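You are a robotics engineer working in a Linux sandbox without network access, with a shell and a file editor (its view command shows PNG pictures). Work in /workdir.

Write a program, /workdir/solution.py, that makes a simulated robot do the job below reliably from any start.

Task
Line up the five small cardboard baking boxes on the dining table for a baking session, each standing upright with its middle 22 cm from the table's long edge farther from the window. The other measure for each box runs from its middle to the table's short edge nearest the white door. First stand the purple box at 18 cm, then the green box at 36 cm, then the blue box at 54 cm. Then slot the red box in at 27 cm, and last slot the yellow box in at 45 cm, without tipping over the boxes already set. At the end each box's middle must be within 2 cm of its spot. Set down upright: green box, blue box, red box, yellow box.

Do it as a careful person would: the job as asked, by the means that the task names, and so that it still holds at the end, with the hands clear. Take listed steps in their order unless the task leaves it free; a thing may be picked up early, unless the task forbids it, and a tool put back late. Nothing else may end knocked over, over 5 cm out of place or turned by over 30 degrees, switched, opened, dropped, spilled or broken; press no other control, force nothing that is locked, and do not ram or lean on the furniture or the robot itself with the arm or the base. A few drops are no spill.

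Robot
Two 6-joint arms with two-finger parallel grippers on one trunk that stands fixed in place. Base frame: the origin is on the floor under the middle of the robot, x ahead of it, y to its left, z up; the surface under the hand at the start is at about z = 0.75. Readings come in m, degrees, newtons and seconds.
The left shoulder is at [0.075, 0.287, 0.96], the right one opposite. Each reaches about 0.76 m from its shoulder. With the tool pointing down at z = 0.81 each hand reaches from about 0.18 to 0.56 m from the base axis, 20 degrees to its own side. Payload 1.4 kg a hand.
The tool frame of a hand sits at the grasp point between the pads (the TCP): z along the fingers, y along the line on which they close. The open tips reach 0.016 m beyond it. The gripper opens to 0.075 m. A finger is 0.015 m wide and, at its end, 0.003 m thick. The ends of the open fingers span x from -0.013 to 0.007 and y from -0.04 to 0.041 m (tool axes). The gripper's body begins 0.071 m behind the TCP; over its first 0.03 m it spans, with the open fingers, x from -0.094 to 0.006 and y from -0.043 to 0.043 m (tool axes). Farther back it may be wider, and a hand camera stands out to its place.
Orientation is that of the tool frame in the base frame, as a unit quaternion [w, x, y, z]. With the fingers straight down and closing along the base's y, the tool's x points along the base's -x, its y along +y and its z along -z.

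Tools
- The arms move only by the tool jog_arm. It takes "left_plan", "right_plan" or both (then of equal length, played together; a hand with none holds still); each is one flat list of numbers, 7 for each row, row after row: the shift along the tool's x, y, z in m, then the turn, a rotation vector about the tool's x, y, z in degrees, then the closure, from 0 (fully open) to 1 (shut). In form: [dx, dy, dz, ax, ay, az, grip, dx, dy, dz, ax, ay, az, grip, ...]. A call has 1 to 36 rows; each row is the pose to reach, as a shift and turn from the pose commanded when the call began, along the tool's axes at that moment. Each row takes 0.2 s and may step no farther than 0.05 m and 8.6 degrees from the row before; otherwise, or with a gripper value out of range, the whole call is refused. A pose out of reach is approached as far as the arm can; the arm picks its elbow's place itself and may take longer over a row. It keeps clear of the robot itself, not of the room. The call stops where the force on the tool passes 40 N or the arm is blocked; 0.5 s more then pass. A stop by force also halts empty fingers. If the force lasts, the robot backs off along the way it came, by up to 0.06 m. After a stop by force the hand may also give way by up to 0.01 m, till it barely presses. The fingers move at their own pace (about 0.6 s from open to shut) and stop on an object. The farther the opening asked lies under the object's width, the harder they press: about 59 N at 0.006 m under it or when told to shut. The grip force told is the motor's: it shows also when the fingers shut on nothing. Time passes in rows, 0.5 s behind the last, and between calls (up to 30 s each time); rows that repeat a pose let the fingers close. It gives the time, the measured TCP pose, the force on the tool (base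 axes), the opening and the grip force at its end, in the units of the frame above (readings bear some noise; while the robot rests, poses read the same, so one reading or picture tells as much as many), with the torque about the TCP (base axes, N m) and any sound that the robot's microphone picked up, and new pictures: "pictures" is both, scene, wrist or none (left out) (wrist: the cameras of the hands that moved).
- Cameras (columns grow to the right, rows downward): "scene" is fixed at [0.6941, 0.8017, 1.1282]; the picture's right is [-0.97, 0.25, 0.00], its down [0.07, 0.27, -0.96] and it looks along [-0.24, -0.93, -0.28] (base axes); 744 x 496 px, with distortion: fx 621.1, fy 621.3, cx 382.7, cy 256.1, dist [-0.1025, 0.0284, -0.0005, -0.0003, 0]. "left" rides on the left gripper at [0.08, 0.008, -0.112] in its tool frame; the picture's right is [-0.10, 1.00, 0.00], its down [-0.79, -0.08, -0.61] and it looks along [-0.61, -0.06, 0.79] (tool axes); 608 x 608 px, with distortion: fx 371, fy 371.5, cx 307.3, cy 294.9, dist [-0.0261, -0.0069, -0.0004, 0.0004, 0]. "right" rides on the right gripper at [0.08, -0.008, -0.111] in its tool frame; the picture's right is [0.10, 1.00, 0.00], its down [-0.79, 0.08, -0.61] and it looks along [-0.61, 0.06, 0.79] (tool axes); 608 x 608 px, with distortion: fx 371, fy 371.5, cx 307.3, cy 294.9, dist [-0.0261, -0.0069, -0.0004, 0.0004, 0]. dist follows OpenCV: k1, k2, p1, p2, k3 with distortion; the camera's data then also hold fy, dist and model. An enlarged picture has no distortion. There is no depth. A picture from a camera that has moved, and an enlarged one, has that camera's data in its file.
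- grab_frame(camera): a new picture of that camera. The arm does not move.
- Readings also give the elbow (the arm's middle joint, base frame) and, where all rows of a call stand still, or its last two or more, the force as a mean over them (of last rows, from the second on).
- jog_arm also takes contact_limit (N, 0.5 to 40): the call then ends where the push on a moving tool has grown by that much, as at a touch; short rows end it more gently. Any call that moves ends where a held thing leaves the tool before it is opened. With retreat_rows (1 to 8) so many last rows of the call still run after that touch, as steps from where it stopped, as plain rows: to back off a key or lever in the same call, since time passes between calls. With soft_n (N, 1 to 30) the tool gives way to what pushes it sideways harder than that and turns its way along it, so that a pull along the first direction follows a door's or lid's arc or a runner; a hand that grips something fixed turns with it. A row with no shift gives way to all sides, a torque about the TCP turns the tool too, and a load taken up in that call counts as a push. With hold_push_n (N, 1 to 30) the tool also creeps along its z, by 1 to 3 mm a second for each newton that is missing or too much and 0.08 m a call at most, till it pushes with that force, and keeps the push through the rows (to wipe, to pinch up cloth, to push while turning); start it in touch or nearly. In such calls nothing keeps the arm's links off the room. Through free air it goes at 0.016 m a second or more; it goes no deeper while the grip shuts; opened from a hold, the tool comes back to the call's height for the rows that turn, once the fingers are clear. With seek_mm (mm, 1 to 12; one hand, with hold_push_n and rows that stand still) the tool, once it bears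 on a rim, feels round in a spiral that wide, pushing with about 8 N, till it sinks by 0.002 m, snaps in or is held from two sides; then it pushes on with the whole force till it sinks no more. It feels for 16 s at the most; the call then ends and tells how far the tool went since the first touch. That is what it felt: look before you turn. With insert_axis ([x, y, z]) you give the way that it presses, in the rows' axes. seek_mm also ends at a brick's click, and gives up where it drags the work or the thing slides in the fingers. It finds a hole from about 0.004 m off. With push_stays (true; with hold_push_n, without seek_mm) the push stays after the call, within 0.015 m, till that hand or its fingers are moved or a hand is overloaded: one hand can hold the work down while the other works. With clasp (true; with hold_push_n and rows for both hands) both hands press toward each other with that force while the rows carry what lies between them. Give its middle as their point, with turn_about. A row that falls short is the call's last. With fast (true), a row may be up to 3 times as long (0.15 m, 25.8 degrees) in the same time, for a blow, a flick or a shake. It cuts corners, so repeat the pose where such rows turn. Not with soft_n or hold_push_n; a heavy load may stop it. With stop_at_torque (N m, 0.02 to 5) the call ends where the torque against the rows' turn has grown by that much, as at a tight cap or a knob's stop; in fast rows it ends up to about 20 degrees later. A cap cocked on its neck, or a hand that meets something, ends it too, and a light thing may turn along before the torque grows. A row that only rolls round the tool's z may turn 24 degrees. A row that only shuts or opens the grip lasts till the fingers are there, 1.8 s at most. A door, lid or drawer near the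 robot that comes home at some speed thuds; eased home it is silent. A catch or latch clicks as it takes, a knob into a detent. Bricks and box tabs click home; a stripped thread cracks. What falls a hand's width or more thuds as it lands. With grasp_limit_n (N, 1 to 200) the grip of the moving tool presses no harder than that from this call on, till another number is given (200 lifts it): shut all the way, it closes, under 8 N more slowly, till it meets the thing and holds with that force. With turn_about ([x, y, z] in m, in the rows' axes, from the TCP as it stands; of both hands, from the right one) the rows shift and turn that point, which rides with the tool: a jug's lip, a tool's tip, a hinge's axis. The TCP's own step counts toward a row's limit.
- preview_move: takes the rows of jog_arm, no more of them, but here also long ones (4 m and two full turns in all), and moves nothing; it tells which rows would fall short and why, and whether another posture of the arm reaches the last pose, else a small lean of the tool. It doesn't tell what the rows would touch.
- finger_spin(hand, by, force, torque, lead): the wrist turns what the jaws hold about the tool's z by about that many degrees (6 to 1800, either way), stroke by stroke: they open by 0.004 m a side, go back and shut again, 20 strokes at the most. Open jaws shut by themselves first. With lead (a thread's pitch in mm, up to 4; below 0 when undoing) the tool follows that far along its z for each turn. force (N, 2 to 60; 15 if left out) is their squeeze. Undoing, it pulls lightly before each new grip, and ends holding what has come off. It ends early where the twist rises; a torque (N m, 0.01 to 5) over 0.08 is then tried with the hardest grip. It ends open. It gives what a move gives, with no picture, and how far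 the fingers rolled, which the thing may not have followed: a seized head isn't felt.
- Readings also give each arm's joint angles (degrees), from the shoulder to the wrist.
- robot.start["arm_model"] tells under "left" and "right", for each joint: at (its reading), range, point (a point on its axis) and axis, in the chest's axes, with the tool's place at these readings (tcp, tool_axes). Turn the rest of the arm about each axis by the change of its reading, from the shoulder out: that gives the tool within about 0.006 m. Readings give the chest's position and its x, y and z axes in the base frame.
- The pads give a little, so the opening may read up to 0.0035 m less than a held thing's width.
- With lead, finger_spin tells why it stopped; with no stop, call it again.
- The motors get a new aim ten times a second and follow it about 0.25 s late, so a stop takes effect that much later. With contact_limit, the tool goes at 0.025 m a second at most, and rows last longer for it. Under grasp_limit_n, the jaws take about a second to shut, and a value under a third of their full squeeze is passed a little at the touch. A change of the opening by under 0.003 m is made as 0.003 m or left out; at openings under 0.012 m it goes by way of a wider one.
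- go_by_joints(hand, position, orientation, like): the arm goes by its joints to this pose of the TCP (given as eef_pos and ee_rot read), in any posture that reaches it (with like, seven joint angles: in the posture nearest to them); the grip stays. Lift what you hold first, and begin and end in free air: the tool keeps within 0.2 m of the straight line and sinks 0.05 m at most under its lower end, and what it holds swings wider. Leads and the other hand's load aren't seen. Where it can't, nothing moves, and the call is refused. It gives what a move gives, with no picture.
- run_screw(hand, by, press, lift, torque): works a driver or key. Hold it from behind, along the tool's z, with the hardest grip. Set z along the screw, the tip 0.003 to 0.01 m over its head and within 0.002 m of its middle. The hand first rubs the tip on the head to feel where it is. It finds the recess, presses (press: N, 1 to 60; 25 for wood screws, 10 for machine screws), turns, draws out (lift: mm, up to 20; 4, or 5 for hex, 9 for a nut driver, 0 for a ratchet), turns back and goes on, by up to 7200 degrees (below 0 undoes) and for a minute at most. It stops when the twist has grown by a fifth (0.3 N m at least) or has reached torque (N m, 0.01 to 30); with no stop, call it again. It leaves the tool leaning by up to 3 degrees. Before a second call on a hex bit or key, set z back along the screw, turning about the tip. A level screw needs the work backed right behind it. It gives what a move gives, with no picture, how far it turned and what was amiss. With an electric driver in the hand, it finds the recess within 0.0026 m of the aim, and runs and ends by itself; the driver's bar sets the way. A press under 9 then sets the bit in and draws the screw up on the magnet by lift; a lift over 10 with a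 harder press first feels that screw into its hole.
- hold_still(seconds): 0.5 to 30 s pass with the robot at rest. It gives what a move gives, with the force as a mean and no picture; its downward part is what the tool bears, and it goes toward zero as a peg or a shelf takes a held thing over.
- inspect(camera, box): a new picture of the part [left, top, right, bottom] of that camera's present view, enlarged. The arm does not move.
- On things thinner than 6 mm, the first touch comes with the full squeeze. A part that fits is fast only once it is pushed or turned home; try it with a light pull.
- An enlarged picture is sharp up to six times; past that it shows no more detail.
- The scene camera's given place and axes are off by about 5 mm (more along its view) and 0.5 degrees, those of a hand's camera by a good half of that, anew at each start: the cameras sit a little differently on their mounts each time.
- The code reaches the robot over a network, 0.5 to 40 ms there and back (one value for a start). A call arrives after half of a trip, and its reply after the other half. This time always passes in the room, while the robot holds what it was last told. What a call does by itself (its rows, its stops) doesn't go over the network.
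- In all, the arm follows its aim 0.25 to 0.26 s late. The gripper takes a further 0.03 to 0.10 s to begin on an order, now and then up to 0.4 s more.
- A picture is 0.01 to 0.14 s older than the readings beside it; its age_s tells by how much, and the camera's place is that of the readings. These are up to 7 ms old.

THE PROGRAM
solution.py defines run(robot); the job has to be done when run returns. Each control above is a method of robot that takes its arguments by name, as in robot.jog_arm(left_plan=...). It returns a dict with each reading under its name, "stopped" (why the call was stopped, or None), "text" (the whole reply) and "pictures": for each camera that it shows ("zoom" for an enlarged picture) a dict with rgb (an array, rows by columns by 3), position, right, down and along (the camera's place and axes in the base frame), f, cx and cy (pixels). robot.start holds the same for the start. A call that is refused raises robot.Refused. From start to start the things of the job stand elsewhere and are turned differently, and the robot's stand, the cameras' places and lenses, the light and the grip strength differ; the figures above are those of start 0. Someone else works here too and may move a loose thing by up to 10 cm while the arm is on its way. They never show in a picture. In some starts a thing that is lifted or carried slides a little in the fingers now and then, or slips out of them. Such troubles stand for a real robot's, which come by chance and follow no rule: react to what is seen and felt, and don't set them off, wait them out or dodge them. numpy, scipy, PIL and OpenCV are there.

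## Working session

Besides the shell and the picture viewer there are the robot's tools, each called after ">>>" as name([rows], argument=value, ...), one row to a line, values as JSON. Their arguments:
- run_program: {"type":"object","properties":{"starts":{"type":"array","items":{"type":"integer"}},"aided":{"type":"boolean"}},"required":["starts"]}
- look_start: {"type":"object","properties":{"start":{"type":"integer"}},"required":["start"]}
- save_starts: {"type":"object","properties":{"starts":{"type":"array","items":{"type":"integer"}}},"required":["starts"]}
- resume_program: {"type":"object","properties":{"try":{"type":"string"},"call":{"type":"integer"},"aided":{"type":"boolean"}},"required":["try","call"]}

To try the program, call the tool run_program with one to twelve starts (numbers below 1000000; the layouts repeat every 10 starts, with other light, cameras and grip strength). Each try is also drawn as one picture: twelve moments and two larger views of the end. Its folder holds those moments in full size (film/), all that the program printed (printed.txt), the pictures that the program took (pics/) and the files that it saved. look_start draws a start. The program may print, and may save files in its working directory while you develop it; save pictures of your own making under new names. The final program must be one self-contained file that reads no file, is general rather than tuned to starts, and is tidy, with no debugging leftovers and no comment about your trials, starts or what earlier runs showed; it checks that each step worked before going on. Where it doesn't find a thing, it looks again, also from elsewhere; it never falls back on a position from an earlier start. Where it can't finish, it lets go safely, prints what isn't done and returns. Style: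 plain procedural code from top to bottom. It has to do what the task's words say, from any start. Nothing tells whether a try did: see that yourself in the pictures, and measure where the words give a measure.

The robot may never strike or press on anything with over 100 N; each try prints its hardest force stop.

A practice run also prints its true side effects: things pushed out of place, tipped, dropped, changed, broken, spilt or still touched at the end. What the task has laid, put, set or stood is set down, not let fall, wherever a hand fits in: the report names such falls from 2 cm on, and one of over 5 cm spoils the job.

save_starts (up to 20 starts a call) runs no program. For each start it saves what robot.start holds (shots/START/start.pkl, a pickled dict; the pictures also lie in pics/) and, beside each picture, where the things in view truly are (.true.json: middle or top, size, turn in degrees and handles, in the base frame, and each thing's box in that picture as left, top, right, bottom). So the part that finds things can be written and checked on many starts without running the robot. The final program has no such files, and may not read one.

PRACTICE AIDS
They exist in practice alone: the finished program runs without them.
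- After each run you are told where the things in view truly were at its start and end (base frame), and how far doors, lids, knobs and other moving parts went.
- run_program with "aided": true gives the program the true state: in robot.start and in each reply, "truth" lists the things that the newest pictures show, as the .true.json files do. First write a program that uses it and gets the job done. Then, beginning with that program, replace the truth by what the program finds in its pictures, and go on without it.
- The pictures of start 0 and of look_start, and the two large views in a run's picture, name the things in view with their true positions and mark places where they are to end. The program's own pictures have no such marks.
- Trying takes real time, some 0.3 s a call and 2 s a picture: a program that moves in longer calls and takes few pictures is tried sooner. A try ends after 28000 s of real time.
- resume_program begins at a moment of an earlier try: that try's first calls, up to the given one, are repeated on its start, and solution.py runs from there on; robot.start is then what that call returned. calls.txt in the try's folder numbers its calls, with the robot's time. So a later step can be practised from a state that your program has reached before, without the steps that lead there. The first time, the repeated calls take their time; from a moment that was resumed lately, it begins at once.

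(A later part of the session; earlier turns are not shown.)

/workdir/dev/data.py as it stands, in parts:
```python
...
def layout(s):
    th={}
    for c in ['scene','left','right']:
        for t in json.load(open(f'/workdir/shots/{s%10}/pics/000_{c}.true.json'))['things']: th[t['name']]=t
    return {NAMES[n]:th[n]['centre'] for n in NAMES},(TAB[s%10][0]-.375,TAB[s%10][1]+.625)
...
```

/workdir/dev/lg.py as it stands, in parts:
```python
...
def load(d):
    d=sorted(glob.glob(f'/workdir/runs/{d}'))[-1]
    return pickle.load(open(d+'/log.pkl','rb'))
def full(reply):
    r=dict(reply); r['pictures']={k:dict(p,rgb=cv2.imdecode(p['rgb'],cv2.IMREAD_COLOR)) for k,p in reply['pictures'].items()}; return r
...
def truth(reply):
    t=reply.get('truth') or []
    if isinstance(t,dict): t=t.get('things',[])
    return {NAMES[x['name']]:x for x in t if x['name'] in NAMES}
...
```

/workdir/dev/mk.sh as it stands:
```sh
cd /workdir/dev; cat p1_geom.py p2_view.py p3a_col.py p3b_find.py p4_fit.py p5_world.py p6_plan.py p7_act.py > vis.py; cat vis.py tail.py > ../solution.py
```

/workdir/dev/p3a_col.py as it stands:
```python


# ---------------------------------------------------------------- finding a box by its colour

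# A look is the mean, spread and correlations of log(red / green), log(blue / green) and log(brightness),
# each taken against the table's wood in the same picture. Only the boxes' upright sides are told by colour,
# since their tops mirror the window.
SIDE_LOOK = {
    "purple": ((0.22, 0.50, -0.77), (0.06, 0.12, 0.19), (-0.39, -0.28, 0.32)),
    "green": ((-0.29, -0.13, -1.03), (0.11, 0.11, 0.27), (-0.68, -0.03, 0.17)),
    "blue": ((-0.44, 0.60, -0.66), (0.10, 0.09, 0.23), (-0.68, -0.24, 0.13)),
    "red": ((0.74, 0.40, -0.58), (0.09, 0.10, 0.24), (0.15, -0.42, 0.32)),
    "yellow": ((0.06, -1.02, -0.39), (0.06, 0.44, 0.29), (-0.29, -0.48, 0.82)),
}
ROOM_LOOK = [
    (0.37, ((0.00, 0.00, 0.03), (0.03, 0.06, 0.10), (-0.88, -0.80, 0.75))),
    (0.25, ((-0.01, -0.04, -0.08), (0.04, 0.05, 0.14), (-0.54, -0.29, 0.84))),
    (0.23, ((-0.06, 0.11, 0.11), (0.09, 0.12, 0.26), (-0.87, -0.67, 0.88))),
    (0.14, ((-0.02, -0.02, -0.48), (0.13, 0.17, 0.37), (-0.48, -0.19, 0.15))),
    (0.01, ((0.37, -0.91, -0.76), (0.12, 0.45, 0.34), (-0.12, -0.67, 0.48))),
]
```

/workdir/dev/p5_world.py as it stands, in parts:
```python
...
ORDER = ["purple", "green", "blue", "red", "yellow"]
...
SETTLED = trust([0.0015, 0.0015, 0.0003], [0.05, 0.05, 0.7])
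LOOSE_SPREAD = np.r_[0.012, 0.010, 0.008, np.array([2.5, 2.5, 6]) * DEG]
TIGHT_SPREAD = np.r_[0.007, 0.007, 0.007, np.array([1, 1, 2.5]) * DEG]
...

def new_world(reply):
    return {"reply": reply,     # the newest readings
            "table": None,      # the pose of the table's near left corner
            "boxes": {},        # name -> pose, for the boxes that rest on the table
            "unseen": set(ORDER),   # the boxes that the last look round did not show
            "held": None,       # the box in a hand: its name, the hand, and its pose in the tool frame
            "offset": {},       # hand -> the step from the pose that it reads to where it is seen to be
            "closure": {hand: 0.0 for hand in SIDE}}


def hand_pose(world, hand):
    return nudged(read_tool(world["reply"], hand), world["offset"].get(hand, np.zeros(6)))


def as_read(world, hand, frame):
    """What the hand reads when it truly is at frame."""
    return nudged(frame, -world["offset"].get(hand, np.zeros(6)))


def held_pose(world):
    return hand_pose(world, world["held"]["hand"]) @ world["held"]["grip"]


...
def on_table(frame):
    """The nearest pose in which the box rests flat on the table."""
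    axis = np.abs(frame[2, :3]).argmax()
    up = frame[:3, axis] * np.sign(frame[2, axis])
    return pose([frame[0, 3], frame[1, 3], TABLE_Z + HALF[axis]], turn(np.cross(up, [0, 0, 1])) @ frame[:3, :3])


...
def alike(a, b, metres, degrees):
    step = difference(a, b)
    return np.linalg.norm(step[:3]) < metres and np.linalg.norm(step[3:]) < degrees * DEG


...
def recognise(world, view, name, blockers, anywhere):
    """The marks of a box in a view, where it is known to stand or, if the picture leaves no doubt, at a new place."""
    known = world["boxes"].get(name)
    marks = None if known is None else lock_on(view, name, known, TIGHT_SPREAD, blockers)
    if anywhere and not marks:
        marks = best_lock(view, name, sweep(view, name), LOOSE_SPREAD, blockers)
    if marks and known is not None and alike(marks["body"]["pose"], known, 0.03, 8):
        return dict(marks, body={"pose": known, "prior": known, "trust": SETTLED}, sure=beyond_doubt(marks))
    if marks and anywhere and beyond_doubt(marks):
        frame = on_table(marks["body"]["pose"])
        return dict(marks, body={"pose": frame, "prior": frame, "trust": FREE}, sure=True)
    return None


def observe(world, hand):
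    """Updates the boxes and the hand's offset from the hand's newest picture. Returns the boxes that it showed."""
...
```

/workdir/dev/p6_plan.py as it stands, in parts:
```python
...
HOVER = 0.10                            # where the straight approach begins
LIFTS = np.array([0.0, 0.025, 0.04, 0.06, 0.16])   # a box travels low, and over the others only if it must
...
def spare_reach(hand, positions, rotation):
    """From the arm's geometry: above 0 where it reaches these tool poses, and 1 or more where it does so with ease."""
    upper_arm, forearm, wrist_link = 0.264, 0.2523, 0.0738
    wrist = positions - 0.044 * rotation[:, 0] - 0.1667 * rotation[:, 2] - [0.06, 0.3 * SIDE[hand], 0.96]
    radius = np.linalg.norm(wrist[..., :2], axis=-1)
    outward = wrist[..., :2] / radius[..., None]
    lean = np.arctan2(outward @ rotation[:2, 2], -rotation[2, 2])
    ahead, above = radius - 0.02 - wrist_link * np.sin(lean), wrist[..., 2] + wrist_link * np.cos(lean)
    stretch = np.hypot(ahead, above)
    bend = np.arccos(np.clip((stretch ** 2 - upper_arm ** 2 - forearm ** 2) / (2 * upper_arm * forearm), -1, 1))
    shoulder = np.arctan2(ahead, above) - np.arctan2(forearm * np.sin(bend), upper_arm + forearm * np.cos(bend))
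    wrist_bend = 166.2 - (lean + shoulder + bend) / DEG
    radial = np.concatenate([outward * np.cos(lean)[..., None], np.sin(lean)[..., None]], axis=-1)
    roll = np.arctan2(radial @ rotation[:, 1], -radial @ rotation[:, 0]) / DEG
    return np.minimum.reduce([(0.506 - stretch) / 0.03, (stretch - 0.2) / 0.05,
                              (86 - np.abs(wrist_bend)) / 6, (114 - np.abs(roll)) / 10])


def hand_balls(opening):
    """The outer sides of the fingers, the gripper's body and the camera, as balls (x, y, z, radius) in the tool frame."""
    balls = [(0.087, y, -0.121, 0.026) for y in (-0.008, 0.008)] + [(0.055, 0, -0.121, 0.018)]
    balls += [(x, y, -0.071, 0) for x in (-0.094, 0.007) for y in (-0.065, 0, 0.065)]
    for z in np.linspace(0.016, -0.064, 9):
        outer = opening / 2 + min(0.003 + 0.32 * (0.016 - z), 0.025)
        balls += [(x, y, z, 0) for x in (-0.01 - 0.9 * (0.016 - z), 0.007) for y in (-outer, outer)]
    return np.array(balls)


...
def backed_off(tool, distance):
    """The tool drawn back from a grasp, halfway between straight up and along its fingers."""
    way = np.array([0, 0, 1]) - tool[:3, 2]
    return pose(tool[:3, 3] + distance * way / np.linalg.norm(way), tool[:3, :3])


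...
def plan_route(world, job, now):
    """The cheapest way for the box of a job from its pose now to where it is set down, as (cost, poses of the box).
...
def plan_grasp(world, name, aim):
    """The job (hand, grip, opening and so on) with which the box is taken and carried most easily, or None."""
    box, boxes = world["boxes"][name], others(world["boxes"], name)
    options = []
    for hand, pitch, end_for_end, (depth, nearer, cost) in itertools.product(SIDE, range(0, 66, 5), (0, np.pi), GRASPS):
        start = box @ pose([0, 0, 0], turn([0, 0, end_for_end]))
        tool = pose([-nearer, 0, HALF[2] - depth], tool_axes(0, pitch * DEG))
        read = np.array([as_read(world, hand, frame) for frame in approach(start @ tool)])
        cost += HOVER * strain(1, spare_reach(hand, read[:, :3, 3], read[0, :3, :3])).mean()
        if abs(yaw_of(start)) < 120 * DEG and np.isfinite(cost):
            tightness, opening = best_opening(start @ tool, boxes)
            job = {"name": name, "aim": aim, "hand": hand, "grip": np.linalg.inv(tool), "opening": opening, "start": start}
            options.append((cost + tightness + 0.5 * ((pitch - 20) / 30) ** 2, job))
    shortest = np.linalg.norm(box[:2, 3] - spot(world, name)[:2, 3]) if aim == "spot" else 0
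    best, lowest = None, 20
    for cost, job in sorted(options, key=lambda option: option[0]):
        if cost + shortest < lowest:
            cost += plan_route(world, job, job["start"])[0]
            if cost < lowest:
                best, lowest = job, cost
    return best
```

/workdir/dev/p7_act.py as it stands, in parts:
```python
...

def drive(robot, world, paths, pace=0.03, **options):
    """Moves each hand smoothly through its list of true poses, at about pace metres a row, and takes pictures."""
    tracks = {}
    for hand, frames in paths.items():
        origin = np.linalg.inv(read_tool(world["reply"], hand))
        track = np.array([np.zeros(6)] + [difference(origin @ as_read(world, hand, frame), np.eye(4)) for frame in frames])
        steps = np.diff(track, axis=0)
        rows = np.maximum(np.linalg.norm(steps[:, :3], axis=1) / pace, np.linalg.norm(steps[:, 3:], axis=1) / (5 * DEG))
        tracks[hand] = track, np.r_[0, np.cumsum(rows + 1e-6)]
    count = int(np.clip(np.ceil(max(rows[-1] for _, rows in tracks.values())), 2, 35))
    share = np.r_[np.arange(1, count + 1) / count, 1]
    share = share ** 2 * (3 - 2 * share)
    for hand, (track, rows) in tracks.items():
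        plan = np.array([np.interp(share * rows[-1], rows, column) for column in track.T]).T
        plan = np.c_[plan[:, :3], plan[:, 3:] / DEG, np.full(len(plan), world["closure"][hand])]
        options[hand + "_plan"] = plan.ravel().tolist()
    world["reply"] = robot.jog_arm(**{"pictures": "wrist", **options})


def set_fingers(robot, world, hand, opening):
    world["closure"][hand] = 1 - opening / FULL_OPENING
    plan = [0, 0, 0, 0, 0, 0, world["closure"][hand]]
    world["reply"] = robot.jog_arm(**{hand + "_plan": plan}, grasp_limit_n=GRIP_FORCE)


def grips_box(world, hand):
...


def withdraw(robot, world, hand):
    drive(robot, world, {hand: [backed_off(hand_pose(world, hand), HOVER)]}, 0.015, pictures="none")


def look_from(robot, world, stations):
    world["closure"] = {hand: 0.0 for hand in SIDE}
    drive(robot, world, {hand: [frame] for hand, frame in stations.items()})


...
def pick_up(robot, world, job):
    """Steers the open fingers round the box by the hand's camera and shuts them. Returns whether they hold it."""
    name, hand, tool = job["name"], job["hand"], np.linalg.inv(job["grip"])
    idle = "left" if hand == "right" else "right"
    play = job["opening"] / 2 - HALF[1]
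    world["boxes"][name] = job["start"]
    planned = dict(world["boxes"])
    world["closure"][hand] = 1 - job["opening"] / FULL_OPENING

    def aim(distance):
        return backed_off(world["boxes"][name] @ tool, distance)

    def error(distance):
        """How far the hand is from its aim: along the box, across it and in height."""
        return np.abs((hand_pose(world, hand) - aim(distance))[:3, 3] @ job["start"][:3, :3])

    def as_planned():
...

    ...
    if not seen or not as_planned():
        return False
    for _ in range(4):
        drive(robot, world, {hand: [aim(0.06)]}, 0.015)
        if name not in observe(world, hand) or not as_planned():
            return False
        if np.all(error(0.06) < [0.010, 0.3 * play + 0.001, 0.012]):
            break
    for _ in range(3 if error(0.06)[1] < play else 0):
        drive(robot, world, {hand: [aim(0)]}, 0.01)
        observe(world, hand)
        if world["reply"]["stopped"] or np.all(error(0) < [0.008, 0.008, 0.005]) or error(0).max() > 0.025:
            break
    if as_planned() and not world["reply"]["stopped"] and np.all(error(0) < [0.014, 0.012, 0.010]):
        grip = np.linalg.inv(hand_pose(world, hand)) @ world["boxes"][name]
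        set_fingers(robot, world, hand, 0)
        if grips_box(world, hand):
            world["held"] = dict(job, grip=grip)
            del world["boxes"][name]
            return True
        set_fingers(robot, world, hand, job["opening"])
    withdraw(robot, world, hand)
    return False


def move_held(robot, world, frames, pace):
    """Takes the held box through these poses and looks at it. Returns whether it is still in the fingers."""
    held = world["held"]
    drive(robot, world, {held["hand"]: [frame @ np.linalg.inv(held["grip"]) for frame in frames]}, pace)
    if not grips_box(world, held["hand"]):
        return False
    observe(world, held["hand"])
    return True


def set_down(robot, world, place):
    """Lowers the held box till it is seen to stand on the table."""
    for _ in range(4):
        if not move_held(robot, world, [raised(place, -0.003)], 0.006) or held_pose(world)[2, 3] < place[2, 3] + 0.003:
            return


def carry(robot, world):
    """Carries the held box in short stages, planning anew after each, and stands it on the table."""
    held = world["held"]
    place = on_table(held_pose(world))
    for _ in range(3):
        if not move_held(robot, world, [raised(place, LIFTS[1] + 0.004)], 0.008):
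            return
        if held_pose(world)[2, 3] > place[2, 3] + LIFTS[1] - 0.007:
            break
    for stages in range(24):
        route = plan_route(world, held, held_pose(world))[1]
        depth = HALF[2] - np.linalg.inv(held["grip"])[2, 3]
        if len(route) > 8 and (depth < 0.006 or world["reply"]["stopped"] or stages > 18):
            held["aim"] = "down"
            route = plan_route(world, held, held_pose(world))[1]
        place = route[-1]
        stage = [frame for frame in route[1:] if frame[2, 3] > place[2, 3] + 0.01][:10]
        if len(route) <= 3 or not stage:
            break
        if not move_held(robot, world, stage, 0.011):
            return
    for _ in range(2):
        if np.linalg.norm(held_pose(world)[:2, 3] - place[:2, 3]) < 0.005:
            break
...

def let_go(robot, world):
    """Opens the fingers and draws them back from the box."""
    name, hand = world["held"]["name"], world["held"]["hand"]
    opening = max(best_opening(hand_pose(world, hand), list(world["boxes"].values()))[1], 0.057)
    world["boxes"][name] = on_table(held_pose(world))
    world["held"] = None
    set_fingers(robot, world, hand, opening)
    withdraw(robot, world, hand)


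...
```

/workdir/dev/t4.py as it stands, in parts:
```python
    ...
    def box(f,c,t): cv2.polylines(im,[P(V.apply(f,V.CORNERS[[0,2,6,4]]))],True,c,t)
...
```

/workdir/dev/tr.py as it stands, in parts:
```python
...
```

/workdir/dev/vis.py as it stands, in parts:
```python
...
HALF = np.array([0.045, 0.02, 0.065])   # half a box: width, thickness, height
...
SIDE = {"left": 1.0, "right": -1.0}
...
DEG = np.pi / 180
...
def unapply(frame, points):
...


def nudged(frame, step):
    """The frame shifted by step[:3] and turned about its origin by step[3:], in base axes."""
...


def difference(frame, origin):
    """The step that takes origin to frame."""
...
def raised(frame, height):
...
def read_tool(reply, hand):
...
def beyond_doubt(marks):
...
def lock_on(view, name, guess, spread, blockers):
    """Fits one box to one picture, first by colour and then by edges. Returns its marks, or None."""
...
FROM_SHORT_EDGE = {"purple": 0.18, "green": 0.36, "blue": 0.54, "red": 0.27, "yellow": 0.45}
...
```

```bash
cd /workdir/dev; export OMP_NUM_THREADS=1 OPENBLAS_NUM_THREADS=1; python - <<'E'
s=open('p6_plan.py').read()
s=s.replace('''    wrist = positions - 0.044 * rotation[:, 0] - 0.1667 * rotation[:, 2] - [0.06, 0.3 * SIDE[hand], 0.96]
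''','''    positions = positions - [0.06, 0.3 * SIDE[hand], 0.96]
    wrist, camera = positions + rotation @ [-0.044, 0, -0.1667], positions + rotation @ CAMERA
''')
s=s.replace('''    return np.minimum.reduce([(0.506 - stretch) / 0.03, (stretch - 0.2) / 0.05,
                              (86 - np.abs(wrist_bend)) / 6, (114 - np.abs(roll)) / 10])''','''    return np.minimum.reduce([(0.506 - stretch) / 0.03, (stretch - 0.17) / 0.05, (86 - np.abs(wrist_bend)) / 6,
                              (114 - np.abs(roll)) / 10, (np.linalg.norm(camera[..., :2], axis=-1) - 0.09) / 0.02])''')
s=s.replace("balls = [(0.087, y, -0.121, 0.026) for y in (-0.008, 0.008)] + [(0.055, 0, -0.121, 0.018)]","balls = [(*CAMERA + [0, y, 0], 0.026) for y in (-0.008, 0.008)] + [(*CAMERA - [0.032, 0, 0], 0.018)]")
s=s.replace("RIM = [","CAMERA = np.array([0.087, 0.0, -0.121])  # the middle of a hand camera's housing, in the tool frame\nRIM = [")
s=s.replace('''            options.append((cost + tightness + 0.5 * ((pitch - 20) / 30) ** 2, job))''','''            repeats = sum(other == hand and alike(frame, start @ tool, 0.015, 7) for other, frame in world["grasps"])
            options.append((cost + tightness + 0.5 * repeats + 0.5 * ((pitch - 20) / 30) ** 2, job))''')
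open('p6_plan.py','w').write(s)

s=open('p5_world.py').read()
a=s.index('def new_world'); b=s.index('def hand_pose')
s=s[:a]+'''def new_world(reply):
    return {
        "reply": reply,         # the newest readings
        "table": None,          # the pose of the table's near left corner
        "boxes": {},            # name -> pose, for the boxes that rest on the table
        "unseen": set(ORDER),   # the boxes that the last look round did not show
        "held": None,           # the job of the box in a hand, with the box's pose in the tool frame as "grip"
        "grasps": [],           # (hand, tool pose) of the grasps tried so far
        "offset": {},           # hand -> the step from the pose that it reads to where it is seen to be
        "command": {},          # hand -> the pose last commanded, which the soft arm trails
        "closure": {hand: 0.0 for hand in SIDE},
    }


'''+s[b:]
s=s.replace("alike(marks[\"body\"][\"pose\"], known, 0.03, 8):\n        return dict(marks, body={\"pose\": known, \"prior\": known, \"trust\": SETTLED}, sure=beyond_doubt(marks))","alike(marks[\"body\"][\"pose\"], known, 0.03, 8):\n        return dict(marks, body={\"pose\": known, \"prior\": known, \"trust\": SETTLED}, sure=beyond_doubt(marks))")
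s=s.replace('''    marks = None if known is None else lock_on(view, name, known, TIGHT_SPREAD, blockers)
    if anywhere and not marks:
''','''    marks = None if known is None else lock_on(view, name, known, LOOSE_SPREAD if anywhere else TIGHT_SPREAD, blockers)
    if anywhere and not marks:
''') if False else s
open('p5_world.py','w').write(s)

s=open('p7_act.py').read()
a=s.index('def drive'); b=s.index('def set_fingers')
s=s[:a]+'''def drive(robot, world, paths, pace=0.03, pictures="wrist"):
    """Moves each hand smoothly through its list of true poses, at about pace metres a row.

    Returns whether the move ran to its end.
    """
    tracks, plans = {}, {}
    for hand, frames in paths.items():
        read = read_tool(world["reply"], hand)
        command = world["command"].get(hand, read)
        aims = [nudged(as_read(world, hand, frame), difference(command, read)) for frame in frames]
        track = np.array([difference(np.linalg.inv(command) @ aim, np.eye(4)) for aim in [command] + aims])
        steps = np.diff(track, axis=0)
        rows = np.maximum(np.linalg.norm(steps[:, :3], axis=1) / pace, np.linalg.norm(steps[:, 3:], axis=1) / (5 * DEG))
        tracks[hand] = track, np.r_[0, np.cumsum(rows + 1e-6)]
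        world["command"][hand] = aims[-1]
    count = int(np.clip(np.ceil(max(rows[-1] for _, rows in tracks.values())), 2, 35))
    share = np.r_[np.arange(1, count + 1) / count, 1]
    share = share ** 2 * (3 - 2 * share)
    for hand, (track, rows) in tracks.items():
        plan = np.array([np.interp(share * rows[-1], rows, column) for column in track.T]).T
        plan = np.c_[plan[:, :3], plan[:, 3:] / DEG, np.full(len(plan), world["closure"][hand])]
        plans[hand + "_plan"] = plan.ravel().tolist()
    reply = world["reply"] = robot.jog_arm(**plans, pictures=pictures)
    finished = not reply["stopped"] and "out of reach" not in reply["text"]
    if not finished:
        world["command"].update({hand: read_tool(reply, hand) for hand in paths})
    return finished


'''+s[b:]
s=s.replace('''def withdraw(robot, world, hand):
    drive(robot, world, {hand: [backed_off(hand_pose(world, hand), HOVER)]}, 0.015, pictures="none")
''','''def withdraw(robot, world, hand):
    """Draws the open fingers up from a box; where the arm's reach ends, also back along the box."""
    target = backed_off(hand_pose(world, hand), HOVER)
    for _ in range(3):
        if drive(robot, world, {hand: [target]}, 0.015, "none"):
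            return
        target = nudged(target, np.r_[0.04 * np.cross([0, 0, 1], target[:3, 1]), 0, 0, 0])
''')
s=s.replace('''    world["boxes"][name] = job["start"]
    planned''','''    world["boxes"][name] = job["start"]
    world["grasps"].append((hand, job["start"] @ tool))
    planned''')
a=s.index('    for _ in range(3 if error(0.06)[1] < play else 0):'); b=s.index('        grip = np.linalg.inv(hand_pose(world, hand)) @ world["boxes"][name]')
s=s[:a]+'''    for _ in range(3 if error(0.06)[1] < play else 0):
        finished = drive(robot, world, {hand: [aim(0)]}, 0.01)
        observe(world, hand)
        if not finished or np.all(error(0) < [0.008, 0.008, 0.005]) or error(0).max() > 0.025:
            break
    if as_planned() and np.all(error(0) < [0.014, 0.012, 0.010]):
'''+s[b:]
a=s.index('def move_held'); b=s.index('def let_go')
s=s[:a]+'''def move_held(robot, world, frames, pace):
    """Takes the held box through these poses and looks at it. Returns whether it is still in the fingers."""
    held = world["held"]
    if not drive(robot, world, {held["hand"]: [frame @ np.linalg.inv(held["grip"]) for frame in frames]}, pace):
        held["hindered"] += 1
    if not grips_box(world, held["hand"]):
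        return False
    observe(world, held["hand"])
    return True


def set_down(robot, world, place):
    """Lowers the held box till it is seen to stand on the table, or sinks no further."""
    for _ in range(4):
        before = held_pose(world)[2, 3]
        if not move_held(robot, world, [raised(place, -0.003)], 0.006):
            return
        if not place[2, 3] + 0.003 < held_pose(world)[2, 3] < before - 0.002:
            return


def carry(robot, world):
    """Carries the held box in short stages, planning anew after each, and stands it on the table.

    If the box has slid far down in the fingers or the arm is hindered, it is set down early for a new grasp.
    """
    held = world["held"]
    place = on_table(held_pose(world))
    for _ in range(3):
        if not move_held(robot, world, [raised(place, LIFTS[1] + 0.004)], 0.008):
            return
        if held_pose(world)[2, 3] > place[2, 3] + LIFTS[1] - 0.007:
            break
    for stages in range(24):
        route = plan_route(world, held, held_pose(world))[1]
        depth = HALF[2] - np.linalg.inv(held["grip"])[2, 3]
        if (depth < 0.006 and len(route) > 8) or held["hindered"] >= 2 or stages > 18:
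            held["aim"] = "down"
            route = plan_route(world, held, held_pose(world))[1]
        place = route[-1]
        stage = [frame for frame in route[1:] if frame[2, 3] > place[2, 3] + 0.01][:10]
        if len(route) <= 3 or not stage:
            break
        if not move_held(robot, world, stage, 0.011):
            return
    for _ in range(2):
        if np.linalg.norm(held_pose(world)[:2, 3] - place[:2, 3]) < 0.005:
            break
        if not move_held(robot, world, [raised(place, LIFTS[1])], 0.008):
            return
    set_down(robot, world, place)


'''+s[b:]
s=s.replace('world["held"] = dict(job, grip=grip)','world["held"] = dict(job, grip=grip, hindered=0)')
open('p7_act.py','w').write(s)
E
sh mk.sh; python t4.py
```

```text
0 7s g37 pR 35/-0 o75 c0.4 l25 | g28 gR 30/0 o75 c0.4 l25 | g140 bR 45/0 o75 c0.4 l25 | g42 rL 30/0 o75 c0.7 l25 | g42 yL 35/-0 o75 c4.9 l25* | g43 yR 20/0 o75 c0.1 l25
1 5s g26 pL 50/12 o53 c0.6 l25 | g95 gR 30/0 o75 c0.2 l25 | g140 bR 20/0 o75 c0.1 l25 | g43 rL 35/-0 o75 c0.9 l25 | g37 yL 40/0 o75 c1.2 l40
2 7s g44 pR 40/0 o75 c0.6 l25 | g82 gR 20/0 o75 c0.2 l25 | g127 bR 20/0 o75 c0.2 l25 | g23 rL 20/0 o53 c1.2 l25 | g31 yL 25/-0 o75 c0.6 l25
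3 6s g45 pR 30/0 o75 c0.3 l25 | g46 gR 20/0 o68 c0.3 l25 | g140 bR 20/0 o75 c0.2 l25 | g42 rL 20/0 o75 c0.7 l25 | g38 yL 40/0 o75 c1.5 l25
4 5s g60 pL 25/-0 o75 c0.3 l25 | g17 gR 20/0 o75 c0.7 l25 | g140 bR 20/0 o75 c0.1 l25 | g28 rL 25/-0 o75 c0.5 l25 | g44 yL 35/-0 o75 c0.5 l25
5 8s g21 pL 55/0 o75 c0.9 l25 | g122 gR 55/0 o75 c0.4 l25 | g139 bR 20/0 o75 c0.2 l25 | g22 rL 25/-0 o75 c1.1 l25 | g36 yL 35/24 o75 c1.2 l25
6 12s g43 pL 45/0 o75 c0.4 l25 | g25 gR 15/-0 o75 c0.6 l25 | g140 bR 20/0 o75 c0.1 l25 | g13 rL 20/0 o75 c1.6 l25 | g17 yL 25/-0 o75 c1.4 l25
7 6s g22 pL 30/0 o53 c0.6 l25 | g79 gR 25/-0 o75 c0.2 l25 | g139 bR 35/-0 o75 c0.3 l25 | g30 rL 20/0 o75 c0.9 l25 | g36 yL 30/0 o75 c0.6 l25
8 8s g23 pL 45/0 o75 c0.7 l25 | g140 gR 45/0 o75 c0.3 l25 | g139 bR 20/0 o75 c0.2 l25 | g43 rL 30/0 o75 c0.7 l25 | g41 yL 35/12 o75 c1.2 l25
9 6s g50 pL 40/0 o75 c0.3 l25 | g105 gR 30/0 o75 c0.3 l25 | g140 bR 20/0 o75 c0.3 l25 | g26 rL 40/0 o75 c0.9 l40 | g32 yL 40/0 o75 c1.0 l40
```

>>> run_program(starts=[32,41,42,37,60,63], aided=true)

```text
start 32: the program ran to its end; ended at 233 s after 75 calls; force stops 0; side effects: none; picture: runs/011_start32/film.png
truly, at the start (base frame, m): sultanas box middle [0.613, -0.05, 0.815], turned 180.0 degrees; ground almonds box middle [0.446, -0.131, 0.815], turned 180.0 degrees; marzipan box middle [0.465, -0.307, 0.815], turned -180.0 degrees; cake cases box middle [0.524, 0.107, 0.815], turned 180.0 degrees; strawberry jelly box middle [0.517, 0.044, 0.815], turned 180.0 degrees; green breakfast mug middle [0.52, -0.461, 0.796], turned 90.0 degrees
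truly, at the end (base frame, m): sultanas box middle [0.338, 0.174, 0.815], turned -180.0 degrees; dining table top [0.495, -0.275, 0.75], turned 90.0 degrees; ground almonds box middle [0.34, -0.003, 0.815], turned 180.0 degrees; marzipan box middle [0.34, -0.188, 0.815], turned -180.0 degrees; cake cases box middle [0.335, 0.082, 0.815], turned 180.0 degrees; strawberry jelly box middle [0.335, -0.097, 0.815], turned 180.0 degrees; yellow napkin middle [0.3, -0.601, 0.751], its own corners [[0.454, -0.725, 0.751], [0.424, -0.447, 0.75], [0.146, -0.477, 0.75], [0.175, -0.752, 0.75]], 100% lying open; green breakfast mug middle [0.52, -0.461, 0.796], turned 90.0 degrees
truly, parts that move: black pepper lid turns from 0 (shut) to 115 (open) degrees: -0 at the start, -0 to -0 on the way, -0 at the end; table salt lid turns from 0 (shut) to 115 (open) degrees: -0 at the start, -0 to -0 on the way, -0 at the end
Done: all five boxes stand at their spots.

start 41: the program ran to its end; ended at 241 s after 77 calls; force stops 0; side effects: none; picture: runs/011_start41/film.png
truly, at the start (base frame, m): sultanas box middle [0.673, 0.094, 0.815], turned 180.0 degrees; dining table top [0.595, -0.225, 0.75], turned 90.0 degrees; ground almonds box middle [0.543, -0.069, 0.815], turned 180.0 degrees; marzipan box middle [0.512, -0.204, 0.815], turned -180.0 degrees; cake cases box middle [0.667, 0.277, 0.815], turned 180.0 degrees; strawberry jelly box middle [0.662, 0.16, 0.815], turned 180.0 degrees
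truly, at the end (base frame, m): sultanas box middle [0.433, 0.222, 0.815], turned -180.0 degrees; dining table top [0.595, -0.225, 0.75], turned 90.0 degrees; ground almonds box middle [0.436, 0.046, 0.815], turned -180.0 degrees; marzipan box middle [0.435, -0.133, 0.815], turned -180.0 degrees; cake cases box middle [0.434, 0.132, 0.815], turned 180.0 degrees; strawberry jelly box middle [0.429, -0.046, 0.815], turned -180.0 degrees; yellow napkin middle [0.4, -0.551, 0.751], its own corners [[0.554, -0.675, 0.751], [0.524, -0.397, 0.75], [0.246, -0.427, 0.75], [0.275, -0.702, 0.75]], 100% lying open; green breakfast mug middle [0.62, -0.411, 0.796], turned 90.0 degrees
Done: all five boxes stand at their spots.

start 42: the program ran to its end; ended at 228 s after 72 calls; force stops 0; side effects: none; picture: runs/011_start42/film.png
truly, at the start (base frame, m): sultanas box middle [0.613, -0.05, 0.815], turned 180.0 degrees; dining table top [0.495, -0.275, 0.75], turned 90.0 degrees; ground almonds box middle [0.446, -0.131, 0.815], turned 180.0 degrees; marzipan box middle [0.465, -0.307, 0.815], turned -180.0 degrees; cake cases box middle [0.524, 0.107, 0.815], turned 180.0 degrees; strawberry jelly box middle [0.517, 0.044, 0.815], turned 180.0 degrees; green breakfast mug middle [0.52, -0.461, 0.796], turned 90.0 degrees
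truly, at the end (base frame, m): sultanas box middle [0.338, 0.174, 0.815], turned -178.0 degrees; dining table top [0.495, -0.275, 0.75], turned 90.0 degrees; ground almonds box middle [0.345, -0.006, 0.815], turned 180.0 degrees; marzipan box middle [0.341, -0.182, 0.815], turned -180.0 degrees; cake cases box middle [0.337, 0.083, 0.815], turned -180.0 degrees; strawberry jelly box middle [0.336, -0.096, 0.815], turned -180.0 degrees; yellow napkin middle [0.3, -0.601, 0.751], its own corners [[0.454, -0.725, 0.751], [0.424, -0.447, 0.75], [0.146, -0.477, 0.75], [0.175, -0.752, 0.75]], 100% lying open; green breakfast mug middle [0.52, -0.461, 0.796], turned 90.0 degrees
truly, parts that move: black pepper lid turns from 0 (shut) to 115 (open) degrees: -0 at the start, -0 to -0 on the way, -0 at the end; table salt lid turns from 0 (shut) to 115 (open) degrees: -0 at the start, -0 to -0 on the way, -0 at the end
Done: all five boxes stand at their spots.

start 37: the program ran to its end; ended at 251 s after 77 calls; force stops 0; side effects: none; picture: runs/011_start37/film.png
truly, at the start (base frame, m): sultanas box middle [0.579, 0.086, 0.815], turned 180.0 degrees; dining table top [0.545, -0.225, 0.75], turned 90.0 degrees; ground almonds box middle [0.528, -0.102, 0.815], turned 180.0 degrees; marzipan box middle [0.634, -0.219, 0.815], turned -180.0 degrees; cake cases box middle [0.58, 0.323, 0.815], turned 180.0 degrees; strawberry jelly box middle [0.579, 0.148, 0.815], turned 180.0 degrees
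truly, at the end (base frame, m): sultanas box middle [0.392, 0.224, 0.815], turned 180.0 degrees; dining table top [0.545, -0.225, 0.75], turned 90.0 degrees; ground almonds box middle [0.388, 0.045, 0.815], turned 180.0 degrees; marzipan box middle [0.386, -0.137, 0.815], turned 180.0 degrees; cake cases box middle [0.39, 0.131, 0.815], turned 179.0 degrees; strawberry jelly box middle [0.386, -0.047, 0.815], turned 180.0 degrees; yellow napkin middle [0.35, -0.551, 0.751], its own corners [[0.504, -0.675, 0.751], [0.474, -0.397, 0.75], [0.196, -0.427, 0.75], [0.225, -0.702, 0.75]], 100% lying open; green breakfast mug middle [0.57, -0.411, 0.796], turned 90.0 degrees
truly, parts that move: black pepper lid turns from 0 (shut) to 115 (open) degrees: -0 at the start, -0 to -0 on the way, -0 at the end; table salt lid turns from 0 (shut) to 115 (open) degrees: -0 at the start, -0 to -0 on the way, -0 at the end
Done: all five boxes stand at their spots.

start 60: the program ran to its end; ended at 272 s after 82 calls; force stops 0; side effects: none; picture: runs/011_start60/film.png
truly, at the start (base frame, m): sultanas box middle [0.504, -0.1, 0.815], turned 180.0 degrees; ground almonds box middle [0.586, -0.177, 0.815], turned 180.0 degrees; marzipan box middle [0.7, -0.232, 0.815], turned -180.0 degrees; cake cases box middle [0.591, 0.189, 0.815], turned 180.0 degrees; strawberry jelly box middle [0.604, 0.077, 0.815], turned 180.0 degrees; green breakfast mug middle [0.62, -0.511, 0.796], turned 90.0 degrees
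truly, at the end (base frame, m): sultanas box middle [0.441, 0.122, 0.815], turned -180.0 degrees; dining table top [0.595, -0.325, 0.75], turned 90.0 degrees; ground almonds box middle [0.44, -0.055, 0.815], turned -180.0 degrees; marzipan box middle [0.441, -0.237, 0.815], turned -179.0 degrees; cake cases box middle [0.438, 0.033, 0.815], turned 179.0 degrees; strawberry jelly box middle [0.437, -0.146, 0.815], turned -180.0 degrees; yellow napkin middle [0.4, -0.651, 0.751], its own corners [[0.554, -0.775, 0.751], [0.524, -0.497, 0.75], [0.246, -0.527, 0.75], [0.275, -0.802, 0.75]], 100% lying open
Done: all five boxes stand at their spots.

start 63: the program ran to its end; ended at 257 s after 80 calls; force stops 0; side effects: none; picture: runs/011_start63/film.png
truly, at the start (base frame, m): sultanas box middle [0.513, -0.04, 0.815], turned 180.0 degrees; dining table top [0.545, -0.325, 0.75], turned 90.0 degrees; ground almonds box middle [0.479, -0.274, 0.815], turned 180.0 degrees; marzipan box middle [0.457, -0.36, 0.815], turned -180.0 degrees; cake cases box middle [0.534, 0.167, 0.815], turned 180.0 degrees; strawberry jelly box middle [0.622, 0.045, 0.815], turned 180.0 degrees; green breakfast mug middle [0.57, -0.511, 0.796], turned 90.0 degrees
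truly, at the end (base frame, m): sultanas box middle [0.392, 0.123, 0.815], turned 180.0 degrees; dining table top [0.545, -0.325, 0.75], turned 90.0 degrees; ground almonds box middle [0.391, -0.056, 0.815], turned -180.0 degrees; marzipan box middle [0.393, -0.239, 0.815], turned 180.0 degrees; cake cases box middle [0.389, 0.033, 0.815], turned 179.0 degrees; strawberry jelly box middle [0.387, -0.147, 0.815], turned 179.0 degrees; yellow napkin middle [0.35, -0.651, 0.751], its own corners [[0.504, -0.775, 0.751], [0.474, -0.497, 0.75], [0.196, -0.527, 0.75], [0.225, -0.802, 0.75]], 100% lying open; green breakfast mug middle [0.57, -0.511, 0.796], turned 90.0 degrees
truly, parts that move: black pepper lid turns from 0 (shut) to 115 (open) degrees: -0 at the start, -0 to -0 on the way, -0 at the end; table salt lid turns from 0 (shut) to 115 (open) degrees: -0 at the start, -0 to -0 on the way, -0 at the end
Done: all five boxes stand at their spots.
```

```bash
cd /workdir/dev; export OMP_NUM_THREADS=1 OPENBLAS_NUM_THREADS=1; ls ../runs/011_start41; python tr.py '011_*'; cat > t15.py <<'E'
"""map error (measured - true, table frame) of the boxes after each look_over; and the true miss at the end"""
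from lg import *
import sys,os
for d in sorted(sum([glob.glob('/workdir/runs/'+a) for a in sys.argv[1:]],[])):
    L=load(os.path.basename(d)); s=int(d.split('start')[1]); lay,tab=layout(s); T={k:{'centre':v} for k,v in lay.items()}; out=[]; fn=[]; stops=0; jobs=[]
    for e in L:
        if e[0]=='call': T.update(truth(e[3])); fn=e[4]; stops+=bool(e[3]['stopped']) or 'out of reach' in e[3]['text']
        if e[0]=='plan_grasp':
            jobs.append(e[1][0][0]+(e[4]['hand'][0].upper() if e[4] else '-'))
        if e[0]=='plan_grasp' or e is [x for x in L if x[0]=='observe'][-1]:
            W=e[3]; err=np.array([V.unapply(W['table'],f[:3,3])[:2]-(np.array(T[k]['centre'][:2])-tab) for k,f in W['boxes'].items()])*1000
            out.append('%.0f,%.0f'%tuple(err.mean(0)))
    me=[V.unapply(W['table'],W['boxes'][k][:3,3])[:2]-[.22,-V.FROM_SHORT_EDGE[k]] for k in V.ORDER]
    tr=[np.array(T[k]['centre'][:2])-tab-[.22,-V.FROM_SHORT_EDGE[k]] for k in V.ORDER]
    print(s,' '.join(jobs),'stops',stops,'| map',' '.join(out),'| seen max %.0f true max %.0f'%(1000*max(map(np.linalg.norm,me)),1000*max(map(np.linalg.norm,tr))))
E
python t15.py '011_*' '007_*' '008_start3[14789]' '008_start4[04]'
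```

```text
calls.txt
film
film.png
log.pkl
pics
printed.txt
solution.py
011_start32 
011_start37 
011_start41 
011_start42 
011_start60 
011_start63 
30 pR pL gR bR rL yL stops 0 | map 0,-3 1,-3 1,-3 1,-3 1,-3 2,-3 2,-3 | seen max 5 true max 4
33 pR gR bR rL yL stops 0 | map 0,-4 0,-4 -0,-3 -0,-3 0,-3 1,-3 | seen max 3 true max 5
35 pL gR bR rL yL stops 0 | map 0,-2 0,-2 -1,-2 -1,-3 -0,-3 1,-3 | seen max 9 true max 7
36 pR gR bR rL yL stops 1 | map 1,-3 0,-3 -0,-3 0,-2 0,-3 0,-3 | seen max 4 true max 6
31 pL gR bR rL yL stops 0 | map 0,-3 1,-3 1,-3 1,-2 -0,-3 0,-3 | seen max 3 true max 5
34 pL gR bR rL yL stops 0 | map -0,-3 0,-3 1,-3 1,-2 2,-3 2,-3 | seen max 4 true max 6
37 pL gR bR rL yL stops 1 | map 1,-2 1,-2 1,-2 1,-2 2,-2 2,-3 | seen max 4 true max 6
38 pL gR bR rL yL stops 0 | map 0,-2 0,-2 0,-2 -0,-2 1,-3 1,-3 | seen max 5 true max 6
39 pL gR bR rL yL stops 0 | map 1,-3 1,-3 1,-2 1,-2 1,-3 2,-3 | seen max 5 true max 6
40 pR gR bR rL yL stops 0 | map 3,-3 3,-3 3,-3 3,-3 4,-3 4,-4 | seen max 5 true max 6
44 pL gR bR rL yL yR stops 0 | map 0,-3 0,-3 0,-3 1,-3 1,-2 1,-2 2,-3 | seen max 4 true max 7
32 pR gR bR rL yL stops 0 | map 2,-4 1,-3 1,-3 2,-2 2,-3 2,-3 | seen max 5 true max 7
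37 pL gR bR rL yL stops 0 | map 0,-3 0,-2 1,-2 1,-2 2,-2 2,-3 | seen max 4 true max 5
41 pL gR bR rL yL stops 0 | map 3,-4 5,-4 5,-3 5,-3 5,-3 6,-4 | seen max 5 true max 12
42 pR gR bR rL yL stops 0 | map 1,-3 1,-3 1,-3 0,-3 1,-3 1,-3 | seen max 6 true max 8
60 pR gR bR rL yL stops 0 | map 1,-3 1,-3 0,-2 1,-2 1,-3 2,-3 | seen max 4 true max 5
63 pR gR bR rL yL stops 0 | map -0,-4 -1,-4 -1,-3 -1,-3 -0,-3 0,-3 | seen max 5 true max 4
```

```bash
cd /workdir/dev; wc -l p*.py tail.py; cat mk.sh; cat p1_geom.py p2_view.py
```

```text
   62 p1_geom.py
   58 p2_view.py
   21 p3a_col.py
  101 p3b_find.py
  222 p4_fit.py
  229 p5_world.py
  177 p6_plan.py
  268 p7_act.py
   47 tail.py
 1185 total
cd /workdir/dev; cat p1_geom.py p2_view.py p3a_col.py p3b_find.py p4_fit.py p5_world.py p6_plan.py p7_act.py > vis.py; cat vis.py tail.py > ../solution.py
import itertools

import cv2
import numpy as np
from scipy.sparse import coo_matrix
from scipy.sparse.csgraph import dijkstra
from scipy.spatial.transform import Rotation

HALF = np.array([0.045, 0.02, 0.065])   # half a box: width, thickness, height
TABLE_Z = 0.75
ROUNDING = 0.002                        # the table's rounded rim shows this far inside and below its sharp edge
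PLATFORM = np.array([0.015, 0.0, 0.83])  # the slab that carries the arms; it may overhang the table's edge
PLATFORM_HALF = np.array([0.15, 0.43, 0.03])
SIDE = {"left": 1.0, "right": -1.0}
CORNERS = np.array(list(itertools.product((-1, 1), repeat=3))) * HALF
DEG = np.pi / 180


# ---------------------------------------------------------------- poses (4 x 4 matrices)

def pose(position, rotation=np.eye(3)):
    result = np.eye(4)
    result[:3, :3] = rotation
    result[:3, 3] = position
    return result


def turn(vector):
    return Rotation.from_rotvec(vector).as_matrix()


def apply(frame, points):
    return np.asarray(points) @ frame[:3, :3].T + frame[:3, 3]


def unapply(frame, points):
    return (np.asarray(points) - frame[:3, 3]) @ frame[:3, :3]


def nudged(frame, step):
    """The frame shifted by step[:3] and turned about its origin by step[3:], in base axes."""
    return pose(frame[:3, 3] + step[:3], turn(step[3:]) @ frame[:3, :3])


def difference(frame, origin):
    """The step that takes origin to frame."""
    rotation = Rotation.from_matrix(frame[:3, :3] @ origin[:3, :3].T)
    return np.r_[frame[:3, 3] - origin[:3, 3], rotation.as_rotvec()]


def raised(frame, height):
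    return nudged(frame, np.r_[0, 0, height, 0, 0, 0])


def tool_axes(yaw, pitch):
    """Fingers down, then leaned away from the robot by pitch and turned about the vertical by yaw."""
    return turn([0, 0, yaw]) @ turn([0, -pitch, 0]) @ np.diag([-1.0, 1.0, -1.0])


def read_tool(reply, hand):
    w, x, y, z = reply[hand + "_ee_rot"]
    return pose(reply[hand + "_eef_pos"], Rotation.from_quat([x, y, z, w]).as_matrix())


# ---------------------------------------------------------------- pictures

def finger_outline(opening, side):
    """Corners of one wedge-shaped finger in the tool frame."""
    sections = [(0.016, -0.010, 0.003), (-0.04, -0.055, 0.022), (-0.071, -0.094, 0.026)]
    return np.array([[x, side * (opening / 2 + y), z]
                     for z, front, thickness in sections for x in (front, 0.007) for y in (0, thickness)])


def to_pixels(view, local):
    depth = np.maximum(local[..., 2:], 0.01)
    return local[..., :2] / depth * view["focal"] + view["centre"]


def project(view, points):
    return to_pixels(view, unapply(view["pose"], points))


def paint(view, image, local_points, value):
    hull = cv2.convexHull(np.clip(to_pixels(view, local_points), -5000, 5000).astype(np.float32))
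    cv2.fillConvexPoly(image, np.round(hull).astype(np.int32), value)


def sample(image, pixels):
    flat = pixels.reshape(-1, pixels.shape[-2], 2).astype(np.float32)
    found = cv2.remap(image, flat[..., 0], flat[..., 1], cv2.INTER_LINEAR, borderMode=cv2.BORDER_CONSTANT)
    return found.reshape(pixels.shape[:-1] + image.shape[2:])


def make_view(reply, hand):
    """A hand camera's picture without distortion, with the part that the gripper leaves free."""
    picture = reply["pictures"][hand]
    focal = np.array([picture["f"], picture.get("fy", picture["f"])])
    centre = np.array([picture["cx"], picture["cy"]])
    matrix = np.array([[focal[0], 0, centre[0]], [0, focal[1], centre[1]], [0, 0, 1]])
    rgb = cv2.undistort(np.asarray(picture["rgb"], np.uint8), matrix, np.array(picture.get("dist", np.zeros(5)), float))
    axes = Rotation.from_matrix(np.array([picture["right"], picture["down"], picture["along"]]).T).as_matrix()
    camera = pose(picture["position"], axes)
    tool = read_tool(reply, hand)
    view = {"hand": hand, "rgb": rgb, "focal": focal, "centre": centre, "pose": camera, "read": camera,
            "tool": tool, "mount": np.linalg.inv(tool) @ camera}

    body = np.array(list(itertools.product((-0.094, 0.007), (-0.065, 0.065), (-0.058, -0.09))))
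    fingers = [finger_outline(reply[hand + "_grip_width"], side) for side in (-1, 1)]
    for key, parts in (("free", [body] + fingers), ("free_of_body", [body])):
        free = np.ones(rgb.shape[:2], np.uint8)
        for part in parts:
            paint(view, free, unapply(view["mount"], part), 0)
        free[int(0.75 * len(free)):] = 0
        free = cv2.erode(free, np.ones((17, 17), np.uint8))
        free[:2], free[:, :2], free[:, -2:] = 0, 0, 0
        view[key] = free.astype(np.float32)

    lab = cv2.cvtColor(rgb.astype(np.float32) / 255, cv2.COLOR_RGB2Lab)
    view["lab"] = cv2.GaussianBlur(lab, (0, 0), 0.6)
    return view
```

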